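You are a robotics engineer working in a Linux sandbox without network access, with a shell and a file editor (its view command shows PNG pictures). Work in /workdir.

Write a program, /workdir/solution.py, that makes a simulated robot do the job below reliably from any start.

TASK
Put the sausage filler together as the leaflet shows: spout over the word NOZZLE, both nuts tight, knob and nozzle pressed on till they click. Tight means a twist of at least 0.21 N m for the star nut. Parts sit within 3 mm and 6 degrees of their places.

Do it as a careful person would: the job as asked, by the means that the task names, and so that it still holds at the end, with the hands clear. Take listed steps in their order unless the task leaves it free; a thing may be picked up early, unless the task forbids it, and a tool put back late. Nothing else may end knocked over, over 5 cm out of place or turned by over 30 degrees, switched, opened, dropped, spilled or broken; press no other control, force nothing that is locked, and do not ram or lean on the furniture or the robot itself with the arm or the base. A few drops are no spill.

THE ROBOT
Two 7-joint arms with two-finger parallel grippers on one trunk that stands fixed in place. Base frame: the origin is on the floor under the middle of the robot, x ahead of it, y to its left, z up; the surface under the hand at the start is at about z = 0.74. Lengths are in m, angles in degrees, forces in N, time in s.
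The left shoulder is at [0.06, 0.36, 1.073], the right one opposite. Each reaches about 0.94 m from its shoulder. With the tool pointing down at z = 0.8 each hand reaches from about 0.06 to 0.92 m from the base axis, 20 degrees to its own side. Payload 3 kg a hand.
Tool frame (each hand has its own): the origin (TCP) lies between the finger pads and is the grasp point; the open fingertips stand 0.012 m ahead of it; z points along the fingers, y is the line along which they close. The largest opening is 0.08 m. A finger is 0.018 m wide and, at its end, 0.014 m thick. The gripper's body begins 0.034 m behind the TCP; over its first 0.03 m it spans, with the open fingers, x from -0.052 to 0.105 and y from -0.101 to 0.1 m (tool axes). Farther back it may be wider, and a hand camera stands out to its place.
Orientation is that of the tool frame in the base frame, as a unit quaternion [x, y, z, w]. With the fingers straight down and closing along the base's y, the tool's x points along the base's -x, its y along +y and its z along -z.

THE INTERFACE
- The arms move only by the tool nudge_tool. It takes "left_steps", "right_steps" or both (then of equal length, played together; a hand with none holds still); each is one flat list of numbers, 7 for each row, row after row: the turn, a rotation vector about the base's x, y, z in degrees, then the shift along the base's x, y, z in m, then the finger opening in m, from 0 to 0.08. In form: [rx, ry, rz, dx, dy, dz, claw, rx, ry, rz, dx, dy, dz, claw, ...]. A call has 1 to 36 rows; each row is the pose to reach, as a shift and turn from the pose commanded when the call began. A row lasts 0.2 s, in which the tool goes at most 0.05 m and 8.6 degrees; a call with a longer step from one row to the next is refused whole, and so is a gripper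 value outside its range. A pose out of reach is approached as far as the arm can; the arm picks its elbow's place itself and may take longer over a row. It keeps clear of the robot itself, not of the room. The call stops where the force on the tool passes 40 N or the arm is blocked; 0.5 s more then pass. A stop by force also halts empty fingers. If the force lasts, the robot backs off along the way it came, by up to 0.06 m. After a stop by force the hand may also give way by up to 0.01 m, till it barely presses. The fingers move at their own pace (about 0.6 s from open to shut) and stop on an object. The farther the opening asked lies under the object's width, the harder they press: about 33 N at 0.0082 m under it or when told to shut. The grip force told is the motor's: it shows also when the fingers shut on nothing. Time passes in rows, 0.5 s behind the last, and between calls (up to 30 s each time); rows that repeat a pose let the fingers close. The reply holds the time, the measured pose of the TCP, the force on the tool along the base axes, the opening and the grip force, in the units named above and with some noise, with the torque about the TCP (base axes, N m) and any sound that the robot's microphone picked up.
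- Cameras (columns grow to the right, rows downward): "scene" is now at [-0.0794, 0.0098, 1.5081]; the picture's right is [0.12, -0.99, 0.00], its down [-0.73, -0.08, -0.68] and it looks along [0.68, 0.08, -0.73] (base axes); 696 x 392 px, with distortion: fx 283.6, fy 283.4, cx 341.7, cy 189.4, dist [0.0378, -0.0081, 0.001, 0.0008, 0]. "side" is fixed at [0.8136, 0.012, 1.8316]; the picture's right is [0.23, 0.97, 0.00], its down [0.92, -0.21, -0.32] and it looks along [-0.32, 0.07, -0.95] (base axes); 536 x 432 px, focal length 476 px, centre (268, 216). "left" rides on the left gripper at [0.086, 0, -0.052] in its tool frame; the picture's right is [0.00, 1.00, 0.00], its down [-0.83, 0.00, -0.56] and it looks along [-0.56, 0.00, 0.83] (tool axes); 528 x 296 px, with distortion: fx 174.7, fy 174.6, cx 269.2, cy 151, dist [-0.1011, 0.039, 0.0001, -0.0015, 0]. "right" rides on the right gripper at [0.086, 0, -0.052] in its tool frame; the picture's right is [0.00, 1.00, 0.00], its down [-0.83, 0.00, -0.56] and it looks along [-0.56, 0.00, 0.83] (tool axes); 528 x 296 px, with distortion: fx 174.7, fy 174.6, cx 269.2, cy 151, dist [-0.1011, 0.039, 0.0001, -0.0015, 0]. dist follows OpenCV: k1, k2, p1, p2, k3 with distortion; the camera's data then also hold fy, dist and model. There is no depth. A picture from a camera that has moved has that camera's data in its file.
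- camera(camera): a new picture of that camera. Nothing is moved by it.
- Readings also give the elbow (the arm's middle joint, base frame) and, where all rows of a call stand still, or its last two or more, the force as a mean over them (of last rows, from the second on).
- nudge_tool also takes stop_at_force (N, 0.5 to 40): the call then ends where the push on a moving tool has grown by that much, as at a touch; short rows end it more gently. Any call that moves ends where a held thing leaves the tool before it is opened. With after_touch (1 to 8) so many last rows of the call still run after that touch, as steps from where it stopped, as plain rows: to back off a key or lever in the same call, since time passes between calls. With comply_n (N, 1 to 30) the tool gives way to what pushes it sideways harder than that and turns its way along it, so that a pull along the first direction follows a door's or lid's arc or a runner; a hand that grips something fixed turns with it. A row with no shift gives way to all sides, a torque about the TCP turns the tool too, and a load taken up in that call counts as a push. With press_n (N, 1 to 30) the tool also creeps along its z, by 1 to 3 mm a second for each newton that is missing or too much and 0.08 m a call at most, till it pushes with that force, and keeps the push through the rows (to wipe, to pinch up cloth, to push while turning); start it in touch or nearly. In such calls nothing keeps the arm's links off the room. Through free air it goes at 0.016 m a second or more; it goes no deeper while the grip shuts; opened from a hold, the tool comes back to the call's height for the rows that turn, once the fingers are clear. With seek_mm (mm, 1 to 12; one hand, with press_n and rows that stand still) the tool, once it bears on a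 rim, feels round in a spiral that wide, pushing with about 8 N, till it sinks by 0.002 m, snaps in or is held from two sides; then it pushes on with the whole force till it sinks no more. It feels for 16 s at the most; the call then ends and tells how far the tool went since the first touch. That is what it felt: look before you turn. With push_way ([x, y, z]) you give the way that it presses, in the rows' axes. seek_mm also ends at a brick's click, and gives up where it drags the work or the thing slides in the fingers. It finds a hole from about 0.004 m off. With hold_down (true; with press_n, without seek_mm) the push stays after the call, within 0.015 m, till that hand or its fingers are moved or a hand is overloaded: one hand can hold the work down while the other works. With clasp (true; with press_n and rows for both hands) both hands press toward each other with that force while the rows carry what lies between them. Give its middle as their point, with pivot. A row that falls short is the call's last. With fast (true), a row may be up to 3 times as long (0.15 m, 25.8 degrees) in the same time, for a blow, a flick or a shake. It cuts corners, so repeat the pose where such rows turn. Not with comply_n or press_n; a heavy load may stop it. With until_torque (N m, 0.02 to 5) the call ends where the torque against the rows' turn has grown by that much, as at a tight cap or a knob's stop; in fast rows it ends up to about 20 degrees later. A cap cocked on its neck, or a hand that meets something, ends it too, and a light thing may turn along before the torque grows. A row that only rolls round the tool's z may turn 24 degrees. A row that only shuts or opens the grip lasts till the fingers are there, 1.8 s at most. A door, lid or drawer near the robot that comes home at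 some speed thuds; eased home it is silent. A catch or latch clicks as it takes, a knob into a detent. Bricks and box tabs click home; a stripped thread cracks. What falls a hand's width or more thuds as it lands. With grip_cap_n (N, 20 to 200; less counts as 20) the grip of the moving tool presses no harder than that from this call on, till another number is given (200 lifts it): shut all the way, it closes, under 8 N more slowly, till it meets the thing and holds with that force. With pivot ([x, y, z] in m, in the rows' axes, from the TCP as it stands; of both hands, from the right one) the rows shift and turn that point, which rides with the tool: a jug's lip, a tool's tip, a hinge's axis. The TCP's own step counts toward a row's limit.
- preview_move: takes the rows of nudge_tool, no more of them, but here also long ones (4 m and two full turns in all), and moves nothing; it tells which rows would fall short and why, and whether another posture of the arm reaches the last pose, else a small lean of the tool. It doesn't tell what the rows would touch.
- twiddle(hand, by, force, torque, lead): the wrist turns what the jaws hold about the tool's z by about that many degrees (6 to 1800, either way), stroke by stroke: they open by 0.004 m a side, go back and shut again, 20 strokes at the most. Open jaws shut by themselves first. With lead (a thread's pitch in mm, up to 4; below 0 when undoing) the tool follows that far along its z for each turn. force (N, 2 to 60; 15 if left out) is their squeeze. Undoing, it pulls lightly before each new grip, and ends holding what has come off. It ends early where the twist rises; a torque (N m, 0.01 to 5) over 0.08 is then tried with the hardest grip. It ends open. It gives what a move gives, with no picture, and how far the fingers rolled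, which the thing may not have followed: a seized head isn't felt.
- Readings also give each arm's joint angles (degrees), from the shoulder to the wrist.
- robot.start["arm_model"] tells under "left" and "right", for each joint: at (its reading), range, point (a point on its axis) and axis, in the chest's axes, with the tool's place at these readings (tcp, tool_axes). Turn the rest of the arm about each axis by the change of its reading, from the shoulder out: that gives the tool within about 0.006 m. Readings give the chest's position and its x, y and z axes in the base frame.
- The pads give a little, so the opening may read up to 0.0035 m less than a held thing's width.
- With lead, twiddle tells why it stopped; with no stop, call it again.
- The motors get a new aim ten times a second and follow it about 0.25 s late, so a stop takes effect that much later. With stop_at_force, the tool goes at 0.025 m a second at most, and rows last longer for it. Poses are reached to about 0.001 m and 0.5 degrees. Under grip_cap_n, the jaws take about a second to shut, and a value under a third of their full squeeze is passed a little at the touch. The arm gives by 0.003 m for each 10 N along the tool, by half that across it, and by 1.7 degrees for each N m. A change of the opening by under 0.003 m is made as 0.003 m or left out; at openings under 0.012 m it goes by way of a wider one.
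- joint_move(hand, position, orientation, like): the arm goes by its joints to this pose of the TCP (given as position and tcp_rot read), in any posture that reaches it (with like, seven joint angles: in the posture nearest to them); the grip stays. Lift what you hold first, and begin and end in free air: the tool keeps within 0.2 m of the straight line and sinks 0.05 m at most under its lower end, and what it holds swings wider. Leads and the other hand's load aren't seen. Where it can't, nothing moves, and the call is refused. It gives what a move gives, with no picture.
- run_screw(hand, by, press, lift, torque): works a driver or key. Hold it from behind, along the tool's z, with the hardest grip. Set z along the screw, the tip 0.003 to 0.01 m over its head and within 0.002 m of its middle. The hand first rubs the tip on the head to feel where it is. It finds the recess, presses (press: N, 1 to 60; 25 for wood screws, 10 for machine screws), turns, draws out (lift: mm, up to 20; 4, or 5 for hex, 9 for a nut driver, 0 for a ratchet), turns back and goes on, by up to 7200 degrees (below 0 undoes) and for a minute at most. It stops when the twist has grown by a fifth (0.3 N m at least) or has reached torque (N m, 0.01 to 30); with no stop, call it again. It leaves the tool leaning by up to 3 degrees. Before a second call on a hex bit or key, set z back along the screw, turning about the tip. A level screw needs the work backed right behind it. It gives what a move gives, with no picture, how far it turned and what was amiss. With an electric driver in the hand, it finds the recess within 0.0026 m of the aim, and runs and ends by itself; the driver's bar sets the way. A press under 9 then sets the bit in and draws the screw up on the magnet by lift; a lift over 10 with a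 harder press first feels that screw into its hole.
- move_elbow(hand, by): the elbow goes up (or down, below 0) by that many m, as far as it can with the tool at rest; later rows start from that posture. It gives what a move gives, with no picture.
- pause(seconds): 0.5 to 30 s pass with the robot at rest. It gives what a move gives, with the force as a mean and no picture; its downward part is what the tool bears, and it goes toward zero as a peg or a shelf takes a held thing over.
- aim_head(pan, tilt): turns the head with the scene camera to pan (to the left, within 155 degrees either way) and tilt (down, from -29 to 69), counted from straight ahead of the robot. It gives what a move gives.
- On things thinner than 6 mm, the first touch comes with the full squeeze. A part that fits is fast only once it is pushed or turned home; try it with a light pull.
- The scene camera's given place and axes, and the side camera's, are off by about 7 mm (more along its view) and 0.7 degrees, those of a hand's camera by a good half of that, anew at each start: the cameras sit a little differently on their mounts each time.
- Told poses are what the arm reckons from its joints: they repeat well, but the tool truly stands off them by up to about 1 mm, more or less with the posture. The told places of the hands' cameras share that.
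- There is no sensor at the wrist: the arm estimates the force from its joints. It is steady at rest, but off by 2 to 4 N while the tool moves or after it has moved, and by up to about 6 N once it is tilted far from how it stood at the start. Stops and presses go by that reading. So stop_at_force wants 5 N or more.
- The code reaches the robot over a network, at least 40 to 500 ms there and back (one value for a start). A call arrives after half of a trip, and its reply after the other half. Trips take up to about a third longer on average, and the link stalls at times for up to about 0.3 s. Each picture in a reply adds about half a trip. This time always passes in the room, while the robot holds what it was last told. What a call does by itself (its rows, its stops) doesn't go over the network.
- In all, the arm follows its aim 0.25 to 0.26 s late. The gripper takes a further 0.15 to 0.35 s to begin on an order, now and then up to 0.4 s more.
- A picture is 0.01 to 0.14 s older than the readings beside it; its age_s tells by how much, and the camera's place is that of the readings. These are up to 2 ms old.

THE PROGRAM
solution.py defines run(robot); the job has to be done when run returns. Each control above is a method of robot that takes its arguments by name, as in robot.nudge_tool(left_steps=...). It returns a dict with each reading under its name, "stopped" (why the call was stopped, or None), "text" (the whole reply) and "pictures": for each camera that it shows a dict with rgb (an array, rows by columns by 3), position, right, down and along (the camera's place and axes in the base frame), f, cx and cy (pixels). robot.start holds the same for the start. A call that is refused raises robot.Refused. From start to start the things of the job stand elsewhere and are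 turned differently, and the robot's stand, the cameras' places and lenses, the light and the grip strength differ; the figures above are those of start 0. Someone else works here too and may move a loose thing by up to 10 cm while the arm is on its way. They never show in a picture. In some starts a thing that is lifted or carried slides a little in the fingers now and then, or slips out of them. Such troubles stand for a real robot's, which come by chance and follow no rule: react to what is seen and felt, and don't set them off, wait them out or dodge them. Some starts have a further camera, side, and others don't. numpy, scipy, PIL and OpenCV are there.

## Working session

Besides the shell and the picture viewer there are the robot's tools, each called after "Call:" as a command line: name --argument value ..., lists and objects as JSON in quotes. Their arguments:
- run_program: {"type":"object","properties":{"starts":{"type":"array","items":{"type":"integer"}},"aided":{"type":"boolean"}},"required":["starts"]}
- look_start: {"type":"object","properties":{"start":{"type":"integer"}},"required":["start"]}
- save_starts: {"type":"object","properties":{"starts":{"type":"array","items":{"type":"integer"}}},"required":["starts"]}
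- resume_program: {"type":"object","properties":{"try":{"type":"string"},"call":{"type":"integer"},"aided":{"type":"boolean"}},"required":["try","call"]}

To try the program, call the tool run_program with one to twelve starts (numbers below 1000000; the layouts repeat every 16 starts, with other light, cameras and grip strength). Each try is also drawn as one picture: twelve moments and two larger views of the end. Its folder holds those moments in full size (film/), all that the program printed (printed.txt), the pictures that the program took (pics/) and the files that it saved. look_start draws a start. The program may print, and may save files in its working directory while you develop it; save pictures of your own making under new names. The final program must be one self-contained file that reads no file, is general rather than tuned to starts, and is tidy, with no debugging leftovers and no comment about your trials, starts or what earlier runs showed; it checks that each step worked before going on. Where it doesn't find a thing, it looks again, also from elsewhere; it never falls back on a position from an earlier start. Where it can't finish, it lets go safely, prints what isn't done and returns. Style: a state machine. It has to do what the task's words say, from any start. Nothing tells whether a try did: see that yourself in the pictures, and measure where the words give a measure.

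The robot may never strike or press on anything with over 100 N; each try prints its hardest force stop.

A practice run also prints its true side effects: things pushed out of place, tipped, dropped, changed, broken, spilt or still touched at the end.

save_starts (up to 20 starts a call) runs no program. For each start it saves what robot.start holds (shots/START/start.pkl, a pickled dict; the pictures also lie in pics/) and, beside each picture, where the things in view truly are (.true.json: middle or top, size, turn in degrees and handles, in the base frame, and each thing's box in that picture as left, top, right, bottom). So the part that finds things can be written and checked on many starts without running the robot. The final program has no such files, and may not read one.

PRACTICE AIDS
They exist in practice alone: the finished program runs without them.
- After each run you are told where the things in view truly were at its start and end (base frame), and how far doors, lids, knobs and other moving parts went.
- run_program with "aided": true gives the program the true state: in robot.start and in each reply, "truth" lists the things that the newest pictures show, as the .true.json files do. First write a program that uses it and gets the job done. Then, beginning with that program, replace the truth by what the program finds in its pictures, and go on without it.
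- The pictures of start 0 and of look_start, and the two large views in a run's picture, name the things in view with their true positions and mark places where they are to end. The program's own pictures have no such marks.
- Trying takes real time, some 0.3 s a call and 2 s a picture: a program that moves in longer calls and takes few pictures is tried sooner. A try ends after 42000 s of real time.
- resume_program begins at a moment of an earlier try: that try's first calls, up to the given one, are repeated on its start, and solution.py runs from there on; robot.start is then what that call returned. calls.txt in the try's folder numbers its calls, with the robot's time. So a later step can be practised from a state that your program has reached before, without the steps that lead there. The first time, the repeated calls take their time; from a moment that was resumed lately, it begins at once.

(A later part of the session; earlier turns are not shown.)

```bash
cd /workdir; cat src/20_view.py src/25_calib.py src/30_scene.py
```

```text
# ---------------------------------------------------------------- pictures

def sample(image, uv):
    shape = uv.shape[:-1]
    if uv.size == 0:
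        return np.zeros(shape + image.shape[2:], np.float32)
    uv = uv.reshape(-1, 2).astype(np.float32)
    pad = -len(uv) % 256
    grid = np.vstack([uv, np.zeros((pad, 2), np.float32)]).reshape(-1, 256, 2)
    out = cv2.remap(image, grid, None, cv2.INTER_LINEAR, borderMode=cv2.BORDER_CONSTANT)
    return out.reshape(len(uv) + pad, -1)[:len(uv)].reshape(shape + image.shape[2:])


def tones_of(rgb):
    """Colours as log brightness, log red to green and log blue to green."""
    r, g, b = np.moveaxis(np.float32(rgb) + 8, -1, 0)
    return np.log(np.stack([(r + g + b) / 3, r / g, b / g], -1))


class View:
    """One picture with its camera, and the hand that carried it, if any."""

    def __init__(self, picture, mount=None, opening=None, grey=(0.0, 0.0, 0.0)):
        self.rgb = np.ascontiguousarray(picture["rgb"][..., :3])
        self.size = np.array(self.rgb.shape[1::-1])
        self.told_focal = np.array([picture["f"], picture.get("fy", picture["f"])], float)
        self.centre = np.array([picture["cx"], picture["cy"]], float) - 0.5
        self.dist = np.array(picture.get("dist", np.zeros(5)), float)
        u, _, vt = np.linalg.svd(np.array([picture["right"], picture["down"], picture["along"]], float).T)
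        self.told = pose(picture["position"], u @ vt)
        self.opening, self.grey = opening, np.array(grey, np.float32)
        self.tool = None if opening is None else self.told @ inverse(CAMERA)
        self.carried = []
        self._tensor = self._clear = None
        self.remount(np.zeros(7) if mount is None else mount)

    def remount(self, mount):
        """Corrects the told camera by a shift and a turn in its own axes and a share of its focal length."""
        self.pose = self.told @ pose(mount[:3], Rotation.from_rotvec(mount[3:6]).as_matrix())
        self.focal = self.told_focal * (1 + mount[6])
        self.eye = self.pose[:3, 3]

    def project(self, points):
        p = (points - self.eye) @ self.pose[:3, :3]
        ahead = p[..., 2] > 0.01
        x, y = (np.clip(p[..., k] / np.where(ahead, p[..., 2], 1.0), -3, 3) for k in (0, 1))
        k1, k2, p1, p2, k3 = self.dist
        rr = x * x + y * y
        radial = 1 + rr * (k1 + rr * (k2 + rr * k3))
        uv = np.stack([x * radial + 2 * p1 * x * y + p2 * (rr + 2 * x * x),
                       y * radial + p1 * (rr + 2 * y * y) + 2 * p2 * x * y], -1) * self.focal + self.centre
        uv[~ahead | (rr > 4.5)] = -999.0
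        return uv

    def shows(self, uv, margin=3):
        return np.all((uv > margin) & (uv < self.size - 1 - margin), -1)

    def rays(self, uv):
        """Directions through these pixels, in the camera's own axes, with z = 1."""
        lens = np.array([[self.focal[0], 0, self.centre[0]], [0, self.focal[1], self.centre[1]], [0, 0, 1]])
        xy = cv2.undistortPointsIter(np.asarray(uv, float).reshape(-1, 1, 2), lens, self.dist, None, None,
                                     (cv2.TERM_CRITERIA_COUNT, 30, 0)).reshape(-1, 2)
        return np.c_[xy, np.ones(len(xy))]

    @property
    def tensor(self):
        """The colour gradient's outer product relative to the local brightness, at twice the resolution."""
        if self._tensor is None:
            big = cv2.resize(self.rgb.astype(np.float32), None, fx=2, fy=2, interpolation=cv2.INTER_CUBIC)
            r, g, b = cv2.split(big)
            grey = cv2.GaussianBlur((r + g + b) / 3, (0, 0), 1.1)
            gain = 1 / (cv2.GaussianBlur(grey, (0, 0), 5) + 30)
            out = np.zeros(big.shape, np.float32)
            for channel in (grey, cv2.GaussianBlur(r - b, (0, 0), 1.6) * 0.8,
                            cv2.GaussianBlur(g - (r + b) / 2, (0, 0), 1.6) * 0.8):
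                gx, gy = (cv2.Sobel(channel, cv2.CV_32F, dx, 1 - dx) * gain / 4 for dx in (1, 0))
                out += cv2.merge([gx * gx, gx * gy, gy * gy])
            self._tensor = out
        return self._tensor

    @property
    def clear(self):
        """The picture's pixels that the fingers leave free."""
        if self._clear is None:
            uv = np.dstack(np.meshgrid(*(np.arange(1.5, n, 4) for n in self.size)))
            hidden = self.behind_fingers(apply(self.pose, self.rays(uv))).reshape(uv.shape[:2])
            free = cv2.erode(np.float32(~hidden), np.ones((3, 3)))
            self._clear = cv2.resize(free, tuple(int(n) for n in self.size))
        return self._clear

    def tones(self, points):
        """The tones at these points, less that of the board's grey."""
        return tones_of(sample(self.rgb, self.project(points))) - self.grey

    def edge(self, uv, normal):
        """How strong an edge runs through each pixel across the given normal."""
        j = sample(self.tensor, uv * 2 + 0.5)
        nx, ny = normal[..., 0], normal[..., 1]
        across = j[..., 0] * nx * nx + 2 * j[..., 1] * nx * ny + j[..., 2] * ny * ny
        return np.sqrt(np.maximum(3 * across - 2 * (j[..., 0] + j[..., 2]), 0))

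    def behind_fingers(self, points):
        hidden = np.zeros(len(points), bool)
        if self.tool is None:
            return hidden
        back = inverse(self.tool)
        p, eye = apply(back, points), apply(back, self.eye)
        for side in (1, -1):
            for (y0, z0), (y1, z1), thick, half in FINGER_LINKS:
                along = unit([0, side * (y1 - y0), z1 - z0])
                axes = np.array([EX, np.cross(along, EX), along])
                middle = np.array([0, side * (self.opening / 2 + (y0 + y1) / 2), (z0 + z1) / 2])
                extent = np.array([half, thick / 2, math.hypot(y1 - y0, z1 - z0) / 2])
                a, d = (p - middle) @ axes.T, (eye - p) @ axes.T + 1e-9
                t0, t1 = (-extent - a) / d, (extent - a) / d
                hidden |= np.maximum(np.minimum(t0, t1).max(1), 0) < np.minimum(np.maximum(t0, t1).min(1), 1)
        return hidden

    def sees(self, points, others=()):
        """Which points lie in the picture, hidden neither by the hand and its load nor by the other (shape, pose)s."""
        seen = self.shows(self.project(points)) & ~self.behind_fingers(points)
        seen[seen] = in_sight(points[seen], self.eye, [*self.carried, *others])
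        return seen

    def normals(self, points, tangents):
        uv = self.project(points)
        along = self.project(points + tangents * 1e-4) - uv
        return uv, unit(along[:, ::-1] * [1, -1])

    def match(self, uv, normal, reach):
        """Offsets along the normals to the best edges nearby, and how far each may be trusted."""
        step = 0.5 if reach > 2 else 0.25
        offsets = np.arange(-reach - step, reach + 1.5 * step, step)
        strength = self.edge(uv[:, None] + offsets[:, None] * normal[:, None], normal[:, None])
        left, mid, right = strength[:, :-2], strength[:, 1:-1], strength[:, 2:]
        merit = mid / (mid + EDGE) * ((mid >= left) & (mid > right))
        merit = merit ** 2 * np.exp(-0.5 * (offsets[1:-1] / (0.6 * reach)) ** 2)
        rows, k = np.arange(len(uv)), merit.argmax(1)
        left, mid, right = left[rows, k], mid[rows, k], right[rows, k]
        fine = np.clip((right - left) / np.maximum(2 * (2 * mid - left - right), 1e-9), -0.5, 0.5)
        return offsets[k + 1] + fine * step, (mid / (mid + EDGE)) ** 2 * (merit[rows, k] > 0)


EDGE = 0.05
CAMERA = pose([0.0863, 0.0, -0.052], np.array([EY, unit([-0.827, 0, -0.5622]), unit([-0.5622, 0, 0.827])]).T)
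FINGER_LINKS = [((0.0070, -0.0087), (0.0070, 0.0115), 0.0156, 0.0098),
                ((0.0120, -0.0055), (0.0240, -0.0295), 0.0080, 0.0110),
                ((0.0130, -0.0255), (0.0130, -0.0435), 0.0280, 0.0110)]


def outline_in(view, shape, place, others, most):
    """The part's edges that this view shows: points, pixels, normals and which are silhouette."""
    points, tangents, rim = shape.contour(apply(inverse(place), view.eye), most)
    points, tangents = apply(place, points), tangents @ place[:3, :3].T
    keep = view.sees(points, others) & (np.abs(np.sum(unit(view.eye - points) * tangents, 1)) < 0.97)
    return (points[keep], *view.normals(points[keep], tangents[keep]), rim[keep])


def leeway(shift, degrees, axes=None):
    """The information matrix of a pose known to these spreads along and about the axes."""
    spread = np.r_[np.broadcast_to(shift, 3), np.radians(np.broadcast_to(degrees, 3))]
    frame = np.kron(np.eye(2), np.eye(3) if axes is None else axes)
    return frame @ np.diag(spread ** -2.0) @ frame.T


def fit(shape, guess, views, prior, others=(), reaches=(5, 4, 3, 2, 1.5, 1.2), most=240, pivot=None):
    """Moves the part from the guess till its edges lie on those in the views."""
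    pivot = shape.middle if pivot is None else pivot
    place = guess
    for reach in reaches:
        centre = apply(place, pivot)
        away = np.r_[centre - apply(guess, pivot), rotvec(place[:3, :3] @ guess[:3, :3].T)]
        rows, misses, trusts = [], [], []
        for view in views:
            points, uv, normal, _ = outline_in(view, shape, place, others, most)
            if len(points) < 6:
                continue
            miss, trust = view.match(uv, normal, reach)
            slope = np.stack([np.sum((view.project(points + 1e-4 * e) - uv) * normal, 1) for e in np.eye(3)], 1) * 1e4
            rows.append(np.c_[slope, np.cross(points - centre, slope)])
            misses.append(miss)
            trusts.append(trust)
        if not rows:
            break
        rows, misses, trusts = np.vstack(rows), np.concatenate(misses), np.concatenate(trusts)
        step = np.zeros(6)
        for _ in range(4):
            weight = trusts / (1 + ((misses - rows @ step) / (0.35 * reach)) ** 2) / max(reach / 1.5, 1) ** 2
            step = np.linalg.solve(rows.T * weight @ rows + prior, rows.T * weight @ misses - prior @ away)
        place = shifted(turned(place, Rotation.from_rotvec(step[3:]).as_matrix(), centre), step[:3])
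    return place


def agreement(shape, place, views, others=(), most=240):
    """From 0 to 1: how much of the part's visible edge lies on edges in the views."""
    total = count = 0.0
    for view in views:
        points, uv, normal, rim = outline_in(view, shape, place, others, most)
        if len(points):
            miss, trust = view.match(uv, normal, 1.5)
            weight = np.where(rim, 1.0, 0.5)
            total += np.sum(weight * np.sqrt(trust) * np.exp(-0.5 * (miss / 0.8) ** 2))
            count += weight.sum()
    return total / (count + 5)


# ---------------------------------------------------------------- calibration

FINGER_EDGES = [((8.7, 8.3, -5.95), (8.7, 3.1, -5.95), 6), ((8.7, 9.38, -3.7), (8.7, 9.28, 6.8), 14),
                ((8.7, 13.5, 9.1), (8.7, 3.1, 9.1), 9), ((8.7, 14.31, 7.1), (8.7, 14.4, -2.3), 14),
                ((8.9, 16.1, -7.2), (9.9, 24.0, -20.6), 16), ((-8.7, 3.7, -5.95), (-8.7, 7.3, -5.95), 4)]
MOUNT_SPREAD = np.array([3 * MM, 3 * MM, 6 * MM, 0.005, 0.005, 0.005, 0.006])


def finger_edges(view):
    """The fingers' sharp edges, as points and tangents in the base frame."""
    points, tangents = [], []
    for a, b, count in FINGER_EDGES:
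        for mirror in ([1, 1, 1], [1, -1, 1]):
            points.append((np.linspace(a, b, count) * MM + EY * view.opening / 2) * mirror)
            tangents.append(np.tile(unit(np.subtract(b, a)) * mirror, (count, 1)))
    return apply(view.tool, np.vstack(points)), np.vstack(tangents) @ view.tool[:3, :3].T


def lattice(*spans):
    """All combinations from (reach, step) spans about zero."""
    axes = [np.arange(-round(reach / step), round(reach / step) + 1) * step for reach, step in spans]
    return np.stack(np.meshgrid(*axes, indexing="ij"), -1).reshape(-1, len(axes))


def edge_votes(view, points, normal, shifts):
    """For each shift of the points, the edge strength that they collect."""
    strength = view.edge(view.project(points + shifts[:, None]), normal)
    return (strength / (strength + EDGE)).sum(1)


def rough_mount(views):
    """The camera's shift on its mount, from where the fingers show."""
    shifts = lattice((9 * MM, 0.9 * MM), (9 * MM, 0.9 * MM), (17 * MM, 1.7 * MM))
    votes = np.zeros(len(shifts))
    for view in views:
        points, tangents = (x[::2] for x in finger_edges(view))
        votes += edge_votes(view, points, view.normals(points, tangents)[1], -shifts @ view.pose[:3, :3].T)
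    return np.r_[shifts[votes.argmax()], np.zeros(4)]


def calibrate(groups, mounts, stand):
    """Fits the hand cameras' mounts and the stand's place together, to the fingers' and the stand's edges."""
    mounts = np.array(mounts)
    count = mounts.size + 4
    for reach in (4, 3, 2, 2, 1.5, 1.5, 1.2):
        spread = np.r_[np.tile(MOUNT_SPREAD, len(groups)), 0.05, 0.05, 0.05, 0.5]
        normal_matrix = np.diag(spread ** -2.0)
        pull = -np.r_[mounts.ravel(), np.zeros(4)] / spread ** 2
        for k, views in enumerate(groups):
            for view in views:
                view.remount(mounts[k])
                fingers, tangents = finger_edges(view)
                uv, normal = view.normals(fingers, tangents)
                points, stand_uv, stand_normal, _ = outline_in(view, SHAPES["stand"], stand, (), 300)
                points, uv, normal = np.vstack([fingers, points]), np.vstack([uv, stand_uv]), np.vstack([normal, stand_normal])
                on_stand = np.arange(len(points)) >= len(fingers)
                miss, trust = view.match(uv, normal, reach)
                weight = trust * view.shows(uv) * np.where(on_stand, 0.3, 1.0) / (1 + (miss / (0.35 * reach)) ** 2)
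                rows = np.zeros((len(points), count))
                for i, move in enumerate((EX, EY, EZ, np.cross(EZ, points - stand[:3, 3]))):
                    rows[:, i - 4] = np.sum((view.project(points + 1e-5 * move) - uv) * normal, 1) * 1e5 * on_stand
                for i, change in enumerate(np.eye(7) * 1e-5):
                    view.remount(mounts[k] + change)
                    rows[:, 7 * k + i] = np.sum((view.project(points) - uv) * normal, 1) * 1e5
                normal_matrix += rows.T * weight @ rows
                pull += rows.T * weight @ miss
        step = np.linalg.solve(normal_matrix, pull)
        mounts = mounts + step[:-4].reshape(mounts.shape)
        stand = pose(stand[:3, 3] + step[-4:-1], turn(EZ, math.degrees(step[-1])) @ stand[:3, :3])
    for mount, views in zip(mounts, groups):
        for view in views:
            view.remount(mount)
    return mounts, stand


def rough_rectangle(layers, views, height, half, cell):
    """Where the rectangle of these half sizes lies that the layers (one for each view) mark, and how well (0 to 1)."""
    x, y = np.meshgrid(np.arange(0.1, 1.1, cell), np.arange(-0.8, 0.8, cell), indexing="ij")
    points = np.dstack([x, y, np.full_like(x, height)])
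    marked = np.sort([sample(np.float32(layer), view.project(points)) for layer, view in zip(layers, views)], 0)[-2:].mean(0)
    around = lattice(*[(math.hypot(*half) + 0.03, cell)] * 2, (0, 1))
    best = (-1.0, None)
    for yaw in np.arange(-90, 90, 0.45 / max(half)):
        beyond = np.max(np.abs(around @ turn(EZ, yaw))[:, :2] - half, 1).reshape(math.isqrt(len(around)), -1)
        inner, outer = beyond < 0, (beyond >= 0) & (beyond < 0.02)
        score = cv2.filter2D(marked, -1, np.float32(inner / inner.sum() - outer / outer.sum()))
        cell_at = np.unravel_index(score.argmax(), score.shape)
        if score[cell_at] > best[0]:
            best = (float(score[cell_at]), pose(points[cell_at], turn(EZ, yaw)))
    return best


def rough_stand(views, floor):
    """Where the stand's red plate lies on a floor of about this height, and how well it shows."""
    layers = [np.clip((r / (g + 8) - 1.35) / 0.3, 0, 1) * (b > 0.72 * g) * (r > 1.05 * b)
              for r, g, b in (cv2.split(np.float32(view.rgb)) for view in views)]
    score, plate = rough_rectangle(layers, views, floor + PLATE_TOP, SHAPES["stand"].high[:2], 3 * MM)
    return score, shifted(plate, -EZ * PLATE_TOP)


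def find_board(views, stand):
    """The board is what has the grey of the stand's surroundings."""
    layers = [np.linalg.norm((tones_of(view.rgb) - view.grey) / (0.55, 0.14, 0.14), axis=2) < 1 for view in views]
    shape, height = SHAPES["board"], stand[2, 3]
    board = rough_rectangle(layers, views, height, shape.high[:2], 8 * MM)[1]
    board = search(shape, [spun(board, yaw) for yaw in (-1, 0, 1)], views, lattice((0.03, 0.003), (0.03, 0.003), (0, 1)))[0]
    return fit(shape, board, views, leeway([0.01, 0.01, 1e-5], [0.01, 0.01, 2]))


def find_leaflet(views, board):
    """The leaflet stands on the table somewhere behind the board."""
    shape = SHAPES["leaflet"]
    behind = board @ pose([SHAPES["board"].high[0] + shape.high[0] + 0.07, 0, SHAPES["board"].low[2]])
    guesses = [spun(behind, yaw) for yaw in range(-20, 21, 2)]
    leaflet = search(shape, guesses, views[::2], lattice((0.08, 0.004), (0.132, 0.006), (0, 1)), most=60)[0]
    return fit(shape, leaflet, views, leeway([0.01, 0.01, 0.001], [0.1, 0.1, 2]))


def facing_the_word(views, stand):
    """The stand's pose with its -x toward the white word NOZZLE on the plate."""
    def whiteness(place):
        points = apply(place, lattice((4 * MM, MM), (20 * MM, MM), (0, 1)) + [-45 * MM, 0, PLATE_TOP])
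        return -np.mean(np.vstack([view.tones(points[view.sees(points)]) for view in views])[:, 1])

    return max((stand, spun(stand, 180)), key=whiteness)


def search(shape, guesses, views, shifts, others=(), most=90):
    """Each guess at its best shift, ranked by the edge strength under its outline."""
    ranked = []
    for place in guesses:
        votes, count = np.zeros(len(shifts)), 5
        for view in views:
            points, _, normal, _ = outline_in(view, shape, place, others, most)
            if len(points):
                votes += edge_votes(view, points, normal, shifts)
                count += len(points)
        ranked.append((votes.max() / count, shifted(place, shifts[votes.argmax()])))
    return [place for _, place in sorted(ranked, key=lambda found: -found[0])]


# ---------------------------------------------------------------- room to move

def box(x0, x1, y0, y1, z0, z1):
    """A box from its bounds in mm, as the pose of its middle and its half extents."""
    return at_mm((x0 + x1) / 2, (y0 + y1) / 2, (z0 + z1) / 2), np.abs([x1 - x0, y1 - y0, z1 - z0]) * MM / 2


def drum(radius, z0, z1, frame=np.eye(4)):
    """A cylinder along the frame's z, in mm. It serves wherever a box does."""
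    return frame @ at_mm(0, 0, (z0 + z1) / 2), np.array([radius, abs(z1 - z0) / 2]) * MM


def placed(t, boxes):
    return [(t @ middle, half) for middle, half in boxes]


def gap(points, boxes):
    """The least distance from the points to the boxes, below zero inside them; 0.05 at the most."""
    least = 0.05
    for middle, half in boxes:
        out = np.abs((points - middle[:3, 3]) @ middle[:3, :3])
        out = (out if len(half) == 3 else np.c_[np.hypot(out[:, 0], out[:, 1]), out[:, 2]]) - half
        far = out.max(1)
        near = far < least
        if near.any():
            least = min(least, np.min(np.linalg.norm(np.maximum(out[near], 0), axis=1) + np.minimum(far[near], 0)))
    return least


def wires(boxes):
    """Points along the boxes' edges."""
    return np.vstack([apply(middle, BOX_EDGES * half if len(half) == 3 else DRUM_EDGES * half[[0, 0, 1]])
                      for middle, half in boxes])


BOX_EDGES = np.unique([np.roll([s, a, b], k) for k in range(3) for a in (-1, 1) for b in (-1, 1)
                       for s in np.linspace(-1, 1, 7)], axis=0)
DRUM_EDGES = np.array([level(a) + EZ * z for a in range(0, 360, 20) for z in (-1, 0, 1)])
FINGERTIP = 12 * MM
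FINGER_BOXES = [(-9, 9, 0, 15, -5, 12), (-10, 10, 0, 22, -14, -5), (-11, 11, 0, 27, -42, -14)]
HAND_BOXES = [box(-17, 17, -102, 102, -46, -34.5), box(-26, 26, -102, 102, -92, -44), box(-32, 32, -102, 102, -105, -88),
              box(-52, 0, -16, 16, -92, -45), box(74, 107, -14, 14, -92, -49), box(0, 100, -14, 14, -110, -72),
              box(-45, 45, -90, 90, -150, -100)]
WRIST_BOXES = [drum(46, -295, -100), box(0, 88, -45, 45, -262, -158)]
FOREARM_BOXES = [drum(53, -50, 95, at_mm(0, 0, 0, turn(EX, -90))), drum(42, 95, 130, at_mm(0, 0, 0, turn(EX, -90))),
                 box(-42, 42, 40, 122, 0, 180), drum(58, 180, 330)]
LEAFLET_FACE = (at_mm(-96.5, 0, 0, turn(EY, 20)) @ at_mm(15, 0, 141), np.array([15, 210, 141]) * MM)


class Thing:
    """A part or a fixture, where it was last seen."""

    def __init__(self, kind, place):
        self.kind, self.shape, self.pose = kind, SHAPES[kind], place
        self.sure, self.held = True, False
        self.failed = []

    @property
    def middle(self):
        return apply(self.pose, self.shape.middle)

    @property
    def tilt(self):
        return angle(self.pose[:3, 2], EZ)


def robot_side_up(part):
    """The part's pose; for the barrel, which is the same either way round, the one that is easiest to stand up."""
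    axis = part.pose[:3, 2]
    if part.kind == "barrel" and axis @ (EZ - 0.3 * EX) < 0:
        return part.pose @ pose(EZ * part.shape.high[2], turn(EX, 180))
    return part.pose


class Scene:
    """What is known of the work place."""

    def __init__(self, board, leaflet, stand):
        self.board, self.stand = board, Thing("stand", stand)
        self.fixtures, self.loose, self.fitted = [Thing("leaflet", leaflet)], [], [self.stand]
        self.floors = placed(board, [box(-160, 160, -430, 430, -50, 0), box(-900, 900, -900, 900, -200, -12)])
        self.walls = placed(leaflet, [LEAFLET_FACE])
        self.board_top = board[2, 3]
        self.table_top = self.board_top + SHAPES["board"].low[2]
        self.bounds = board[:3, 3] - [0.26, 0.6, 0], board[:3, 3] + [0.34, 0.6, 0]

    def within_board(self, points):
        """How far the points lie within the board's edge, seen from above."""
        return np.min(SHAPES["board"].high[:2] - np.abs(apply(inverse(self.board), points)[..., :2]), -1)

    def others(self, *without):
        return [(thing.shape, thing.pose) for thing in self.fixtures + self.fitted + self.loose
                if thing.pose is not None and not thing.held and thing not in without]

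    def cloud(self, *without):
        return np.vstack([apply(place, shape.cloud) for shape, place in self.others(*without)])

    def grounded(self, kind, place):
        """An upright part's pose, set on the floor that it stands on."""
        floors = [self.board_top if self.within_board(place[:3, 3]) > 0 else self.table_top]
        if f"{kind} rests" in SHAPES:
            floors.append(self.board_top + SHAPES[f"{kind} rests"].high[2])
        rise = min(np.array(floors) - place[2, 3], key=abs)
        return raised(place, rise) if angle(place[:3, 2], EZ) < 1 and abs(rise) < 3.5 * MM else place

    def rests(self, thing):
        """Whether the thing's pose is one near the board, rather than one in the air."""
        return apply(thing.pose, thing.shape.cloud)[:, 2].min() < self.board_top + 0.02

    def loose_top(self, *without):
        """The height of the tallest loose part. The hands cross above it, wherever it may stand by now."""
        return max([self.board_top] + [apply(thing.pose, thing.shape.cloud)[:, 2].max() for thing in self.loose
                                       if thing.pose is not None and thing not in without])

    def base(self, step):
        return next(thing for thing in self.fitted if thing.kind == step.base)

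    def seat(self, step):
        return self.base(step).pose @ step.seat

    def move_stand(self, place):
        change = place @ inverse(self.stand.pose)
        for thing in self.fitted:
            thing.pose = change @ thing.pose

    def after(self, steps, parts):
        """The scene as it will be once these parts are fitted."""
        later = copy.copy(self)
        later.loose, later.fitted = [thing for thing in self.loose if thing not in parts], list(self.fitted)
        for step in steps:
            later.fitted.append(Thing(step.kind, later.seat(step)))
        return later
```

```bash
cd /workdir; cat src/35_find.py src/40_arm.py
```

```text
# ---------------------------------------------------------------- finding things

SURE = 0.32


def likeness(kind, tones):
    looks = LOOKS[kind]
    return 1 / (1 + np.sum(((tones - looks.tone) / looks.spread) ** 2, -1) / 3) ** 2


def colour_match(kind, place, views, others, unseen):
    """From 0 to 1: how well the part's visible faces have its colour; `unseen` where none is visible."""
    shape, matches = SHAPES[kind], []
    points, normals = apply(place, shape.painted[:, :3]), shape.painted[:, 3:] @ place[:3, :3].T
    for view in views:
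        facing = points[np.sum(normals * unit(view.eye - points), 1) > 0.3]
        facing = facing[::len(facing) // 80 + 1]
        facing = facing[view.sees(facing, [*others, (shape, place)])]
        if len(facing) > 5:
            matches.append(likeness(kind, view.tones(facing)).mean())
    return float(np.mean(matches)) if matches else unseen


def merit(kind, place, views, others, unseen=0.0):
    """How well the part at this place explains the views, by its edges and its colour."""
    return agreement(SHAPES[kind], place, views, others) * math.sqrt(colour_match(kind, place, views, others, unseen))


def nearest(views, point, count):
    showing = [view for view in views if view.sees(point[None])[0] and view.shows(view.project(point[None]), 12)[0]]
    return sorted(showing, key=lambda view: np.linalg.norm(view.eye - point))[:count]


def resting(kind, tilt, yaw, where=(0.0, 0.0, 0.0)):
    """The part at this tilt toward this heading, with its middle over the point and its lowest spot level with it."""
    shape = SHAPES[kind]
    rotation = turn(EZ, yaw) @ turn(EY, tilt) @ turn(EZ, 180 if tilt else 0)
    foot = np.r_[(rotation @ shape.middle)[:2], (shape.points @ rotation[2]).min()]
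    return pose(np.asarray(where) - foot, rotation)


class Mosaic:
    """Views laid together on level planes: what lies at a plane's height shows sharp in it."""
    CELL, LAYER = 2.5 * MM, 6 * MM

    def __init__(self, views, low, high):
        self.views, self.low, self.planes = views, np.array(low[:2]), {}
        self.grid = np.dstack(np.meshgrid(*(np.arange(low[k], high[k], self.CELL) for k in (0, 1)), indexing="ij"))

    def plane(self, height):
        """The median tones at this height, and the mean edges as (cos, sin) of twice their normal's heading."""
        key = round(height / self.LAYER)
        if key not in self.planes:
            stack = np.full((len(self.views), *self.grid.shape[:2], 3), np.nan, np.float32)
            edges, count = np.zeros(self.grid.shape, np.float32), np.zeros(self.grid.shape[:2], np.float32)
            for layer, view in zip(stack, self.views):
                window = tuple(slice(*np.maximum((view.eye[k] + np.array([-0.42, 0.42]) - self.low[k]) / self.CELL, 0)
                                     .astype(int)) for k in (0, 1))
                if self.grid[window].size == 0:
                    continue
                points = np.insert(self.grid[window], 2, key * self.LAYER, 2)
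                seen = (sample(view.clear, view.project(points)) > 0.99) & (unit(view.eye - points)[..., 2] > 0.6)
                seen = cv2.erode(np.uint8(seen), np.ones((3, 3))) > 0
                tones = view.tones(points)
                gx, gy = (cv2.Sobel(tones, cv2.CV_32F, dx, 1 - dx) * np.float32([1, 2, 2]) / 8 for dx in (0, 1))
                field = np.dstack([np.sum(gx * gx - gy * gy, 2), np.sum(2 * gx * gy, 2)])
                strength = np.linalg.norm(field, axis=2, keepdims=True) ** 0.5 + 1e-6
                edges[window] += field / strength / (strength + EDGE) * seen[..., None]
                count[window] += seen
                layer[window][seen] = tones[seen]
            stack.sort(0)
            middle = [np.take_along_axis(stack, (k // 2)[None, ..., None].astype(int), 0)[0] for k in (count - 1, count)]
            edges = cv2.GaussianBlur(edges / (count[..., None] + 0.5), (0, 0), 0.8)
            self.planes[key] = np.nan_to_num(np.mean(middle, 0), nan=9.0), edges
        return self.planes[key]

    def cells(self, points):
        """The points as OpenCV's (column, row)."""
        return np.round((points[:, :2] - self.low) / self.CELL).astype(np.int32)[:, ::-1]

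    def covered(self, others):
        taken = np.zeros(self.grid.shape[:2], np.uint8)
        for shape, place in others:
            cv2.fillConvexPoly(taken, cv2.convexHull(self.cells(apply(place, shape.cloud))), 1)
        return taken > 0

    def response(self, kind, place):
        """For each cell, how well the part's outline and colour from above match with its origin moved there."""
        shape = SHAPES[kind]
        points, tangents, _ = shape.contour(apply(inverse(place), apply(place, shape.middle) + EZ), 160)
        points, tangents = apply(place, points), tangents @ place[:3, :3].T
        height = np.percentile(points[:, 2], 60)
        keep = (np.abs(points[:, 2] - height) < 12 * MM) & (np.abs(tangents[:, 2]) < 0.8)
        half = int(np.abs(apply(place, shape.cloud)[:, :2]).max() / self.CELL) + 2
        outline, face = np.zeros((2 * half + 1, 2 * half + 1, 2), np.float32), np.zeros((2 * half + 1,) * 2, np.float32)
        twice = 2 * np.arctan2(tangents[keep, 1], tangents[keep, 0])
        np.add.at(outline, tuple(np.round(points[keep, :2] / self.CELL).astype(int).T + half),
                  -np.c_[np.cos(twice), np.sin(twice)] / keep.sum())
        skin = np.round(apply(place, shape.painted[:, :3])[:, 1::-1] / self.CELL).astype(np.int32) + half
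        cv2.fillConvexPoly(face, cv2.convexHull(skin), 1)
        tones, edges = self.plane(height)
        along = sum(cv2.filter2D(edges[..., k], -1, outline[..., k], borderType=cv2.BORDER_CONSTANT) for k in (0, 1))
        return along * np.sqrt(np.maximum(cv2.filter2D(np.float32(likeness(kind, tones)), -1, face / face.sum()), 0))


def candidates(kind, mosaic, scene, others, tilt, count):
    """The likeliest places of a part that rests at this tilt."""
    on_board = scene.within_board(np.insert(mosaic.grid, 2, 0, 2))
    floors = [(scene.board_top, on_board > -12 * MM), (scene.table_top, on_board < 8 * MM)]
    if f"{kind} rests" in SHAPES:
        floors.append((scene.board_top + SHAPES[f"{kind} rests"].high[2], on_board > 0))
    period = PERIOD.get(kind, 1.0) % 360 + 1e-3 if tilt in (0, 180) else 360.0
    step = float(np.clip(0.45 / SHAPES[kind].radius, 7.5, 30))
    free = ~mosaic.covered(others)
    best, which, places = np.zeros(free.shape, np.float32), np.zeros(free.shape, int), []
    for height, possible in floors:
        for yaw in np.linspace(0, period, max(round(period / step), 1), endpoint=False):
            places.append(resting(kind, tilt, yaw, (0, 0, height)))
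            score = mosaic.response(kind, places[-1]) * (possible & free)
            which[score > best] = len(places) - 1
            best = np.maximum(best, score)
    peaks = np.argwhere((best >= cv2.dilate(best, np.ones((9, 9)))) & (best > 0.03))
    peaks = sorted(map(tuple, peaks), key=lambda cell: -best[cell])[:count]
    return [shifted(places[which[cell]], np.r_[mosaic.grid[cell], 0]) for cell in peaks]


def spout_turn(place, views, others):
    """By how much the head has to be turned about its axis for its spout to lie on the spout's gleam."""
    skin = SHAPES["spout"].skin[SHAPES["spout"].skin[:, 0] < -40 * MM]

    def gleam(degrees):
        head = spun(place, degrees)
        points, normals = apply(head, skin[:, :3]), skin[:, 3:] @ head[:3, :3].T
        total, count = 0.0, 15 * len(views)
        for view in views:
            ray = unit(points - view.eye)
            shown = points[(np.sum(normals * ray, 1) < -0.1) & view.sees(points, others)
                           & in_sight(points + ray * 0.09, view.eye, [(SHAPES["bowl"], head)])]
            strength = view.edge(*view.normals(shown, head[:3, 0]))
            total, count = total + np.sum(strength / (strength + EDGE)), count + len(shown)
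        return total / count

    return max(range(-180, 180, 4), key=gleam)


def settle(kind, guess, views, others):
    """The part's place near the guess and its merit. It is taken as upright unless a tilt fits clearly better."""
    shape = SHAPES[kind]
    views = nearest(views, apply(guess, shape.middle), 5)
    if kind == "head":
        guess = fit(shape, guess, views, leeway(4 * MM, 4), others, (4, 3, 2), 120)
        guess = spun(guess, spout_turn(guess, views, others))
    loose = fit(shape, guess, views, leeway(4 * MM, 12), others, most=120)
    score = merit(kind, loose, views, others)
    if angle(loose[:3, 2], EZ) < 12:
        upright = turned(loose, swing(loose[:3, 2], EZ), apply(loose, shape.middle))
        upright = fit(shape, upright, views, leeway(3 * MM, [0.05, 0.05, 8]), others, (2, 1.5, 1.2), 120)
        upright_score = merit(kind, upright, views, others)
        if upright_score > 0.93 * score:
            return upright, upright_score
    return loose, score


def toppled(kind, near, views, scene, others):
    """The likeliest places of a small part that lies toppled at about this point."""
    within = scene.within_board(near)
    floors = [scene.board_top] * bool(within > -12 * MM) + [scene.table_top] * bool(within < 12 * MM)
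    guesses = [resting(kind, tilt, yaw, (*near[:2], floor)) for floor in floors for tilt in LOOKS[kind].rests[1:]
               for yaw in range(0, 72 if tilt == 180 else 360, 20)]
    return search(SHAPES[kind], guesses, nearest(views, near, 4), lattice((10 * MM, 2 * MM), (10 * MM, 2 * MM), (0, 1)),
                  others, 60)[:5]


def find(kind, mosaic, scene, others):
    """The best place of one such part in the mosaic and its merit."""
    first, *rests = LOOKS[kind].rests

    def settled(guesses):
        return sorted((settle(kind, guess, mosaic.views, others) for guess in guesses), key=lambda found: -found[1])

    found = settled(candidates(kind, mosaic, scene, others, first, 4))
    if rests and not (found and found[0][1] > SURE):
        if SHAPES[kind].radius < 0.04:
            for place, _ in found[:3]:
                found += settled(toppled(kind, apply(place, SHAPES[kind].middle), mosaic.views, scene, others))
        else:
            for tilt in rests:
                found += settled(candidates(kind, mosaic, scene, others, tilt, 3))
    return max(found, key=lambda found: found[1], default=(None, 0.0))


# ---------------------------------------------------------------- arms

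DOWN = np.diag([-1.0, 1.0, -1.0])
OPEN = 0.08
UPPER_ARM, FOREARM = 0.3266, 0.3928


def attitude(yaw=0.0, tilt=0.0):
    """The tool's axes. At yaw 0 the camera is on the robot's side; a tilt of 34 makes it look straight down."""
    return turn(EZ, yaw) @ turn(EY, tilt) @ DOWN


def looking_at(target, rotation, distance):
    return pose(target - rotation @ apply(CAMERA, EZ * distance), rotation)


class Arm:
    """One arm with its gripper and camera. Its readings come from the rig's latest reply."""

    def __init__(self, rig, side):
        self.rig, self.side = rig, side
        self.sign = 1 if side == "left" else -1
        self.claw = OPEN
        self.mount, self.grey = np.zeros(7), np.zeros(3)
        self.offset = np.zeros(3)
        chest = pose(rig.readings["chest position"], np.array(rig.readings["chest axes"]).T)
        self.shoulder = apply(chest, rig.readings["arm_model"][side]["point"][0])

    def reading(self, name):
        return self.rig.readings[f"{self.side}_{name}"]

    @property
    def pose(self):
        return pose(self.position, Rotation.from_quat(self.reading("tcp_rot")).as_matrix())

    @property
    def position(self):
        return self.reading("position") + self.offset

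    @property
    def opening(self):
        return self.reading("width")

    @property
    def force(self):
        return np.array(self.reading("contact_force"), float)

    def split(self, tool):
        """A pose's attitude as a lean from the vertical and a yaw, the yaw within the wrist's range."""
        lean = swing(-EZ, tool[:3, 2])
        middle = heading(tool[:3, 3] - self.shoulder) - 45.0 * self.sign
        return rotvec(lean), middle + wrap(heading(lean.T @ tool[:3, 1]) - 90 - middle)

    def wrist(self, tool):
        """With the elbow up: the wrist's frame (the tool's, x toward the forearm) and the forearm's (z toward the elbow)."""
        knuckle = centre = apply(tool, [0, 0, -0.21])
        for _ in range(3):
            span, way = np.linalg.norm(centre - self.shoulder), unit(centre - self.shoulder)
            along = (UPPER_ARM ** 2 - FOREARM ** 2 + span ** 2) / (2 * span)
            elbow = self.shoulder + way * along + unit(EZ - way * way[2]) * math.sqrt(max(UPPER_ARM ** 2 - along ** 2, 0))
            across = unit(np.cross(tool[:3, 2], elbow - knuckle))
            centre = knuckle + 0.088 * np.cross(across, tool[:3, 2])
        return (pose(tool[:3, 3], frame_of(across, tool[:3, 2])),
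                pose(centre, frame_of(-across * self.sign, unit(elbow - centre))))

    def slack(self, tool):
        """How far the pose lies within the arm's reach, in m; a degree of the wrist's roll counts as a mm."""
        wrist, forearm = self.wrist(tool)
        span = np.linalg.norm(forearm[:3, 3] - self.shoulder)
        roll = -heading(wrist[:3, :3].T @ tool[:3, 0])
        yaw = self.split(tool)[1] - heading(tool[:3, 3] - self.shoulder)
        spare = 160 - max(abs(wrap(roll + 45 * self.sign)), abs(yaw + 45 * self.sign))
        return min(UPPER_ARM + FOREARM - 0.015 - span, span - 0.2, spare * MM)

    def awkwardness(self, tool):
        """A cost for rolling the wrist far from its middle and for reaching over to the other arm's side."""
        roll = self.split(tool)[1] - heading(tool[:3, 3] - self.shoulder) + 25 * self.sign
        return (roll / 110) ** 2 + max(0.05 - self.sign * tool[1, 3], 0) * 5

    def boxes(self, tool, opening):
        """The fingers, the hand, the wrist and the forearm at this pose."""
        half = opening / 2 / MM
        fingers = [box(x0, x1, side * (half + y0), side * (half + y1), z0, z1)
                   for x0, x1, y0, y1, z0, z1 in FINGER_BOXES for side in (1, -1)]
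        wrist, forearm = self.wrist(tool)
        return placed(tool, fingers + HAND_BOXES) + placed(wrist, WRIST_BOXES) + placed(forearm, FOREARM_BOXES)

    def line(self, start, end, step=0.04, spin=7.5):
        """Poses from start to end, at most one row's way apart."""
        (lean0, yaw0), (lean1, yaw1) = self.split(start), self.split(end)
        sweep = math.hypot(math.degrees(np.linalg.norm(lean1 - lean0)), yaw1 - yaw0) * 1.1
        count = max(1, math.ceil(np.linalg.norm(end[:3, 3] - start[:3, 3]) / step), math.ceil(sweep / spin))
        return [pose(start[:3, 3] + (end[:3, 3] - start[:3, 3]) * s,
                     Rotation.from_rotvec(lean0 + (lean1 - lean0) * s).as_matrix() @ attitude(yaw0 + (yaw1 - yaw0) * s))
                for s in np.arange(1, count + 1) / count]

    def rows(self, poses):
        here = self.pose
        return {f"{self.side}_steps": [float(v) for t in poses for v in (
            *np.degrees(rotvec(t[:3, :3] @ here[:3, :3].T)), *(t[:3, 3] - here[:3, 3]), self.claw)]}

    def play(self, poses, **options):
        """Runs through the poses; tells why the arm stopped, or None."""
        while poses:
            here = self.pose
            far = [np.linalg.norm(rotvec(t[:3, :3] @ here[:3, :3].T)) > 2.6 for t in poses[:36]] + [True]
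            count = far.index(True)
            stopped = self.rig.call("nudge_tool", **self.rows(poses[:count]), **options)["stopped"]
            if stopped:
                return stopped
            poses = poses[count:]
        return None

    def path(self, targets, step=0.04, spin=7.5):
        """Rows through the targets, with a halt at each so that no corner is cut."""
        poses = [self.pose]
        for target in targets:
            poses += self.line(poses[-1], target, step, spin) + [target]
        return poses[1:]

    def move(self, *targets, claw=None, step=0.04, spin=7.5, **options):
        self.claw = self.claw if claw is None else float(np.clip(claw, 0, OPEN))
        return self.play(self.path(targets, step, spin), **options)

    def shift(self, by, **options):
        return self.move(shifted(self.pose, by), **options)

    def grip(self, claw, **options):
        self.claw = float(np.clip(claw, 0, OPEN))
        self.play([self.pose] * 3, **options)

    def push(self, force, way, seconds=3.0, **options):
        """Presses along the way with this force."""
        return self.play([self.pose] * round(seconds / 0.2), press_n=float(force), push_way=[float(v) for v in way], **options)

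    def relax(self, way):
        """Takes back the push that a press along the way has left."""
        give = 0.25 * MM * (1 + (way @ self.pose[:3, 2]) ** 2)
        self.shift(-way * give * max(-self.force @ way - 1, 0), step=4 * MM)

    def look(self):
        picture = self.rig.call("camera", camera=self.side)["pictures"][self.side]
        view = View(picture, self.mount, self.opening, self.grey)
        self.offset = view.tool[:3, 3] - self.reading("position")
        return view


class Rig:
    """The robot's interface, with the latest readings and sounds."""

    def __init__(self, robot):
        self.robot = robot
        self.readings = dict(robot.start)
        self.clicks = 0
        self.left, self.right = Arm(self, "left"), Arm(self, "right")
        self.arms = (self.left, self.right)

    def call(self, tool, **arguments):
        reply = getattr(self.robot, tool)(**arguments)
        self.readings.update(reply)
        self.clicks += any(line.startswith("heard") and ("snap" in line or "click" in line) for line in reply["text"].split("\n"))
        return reply
```

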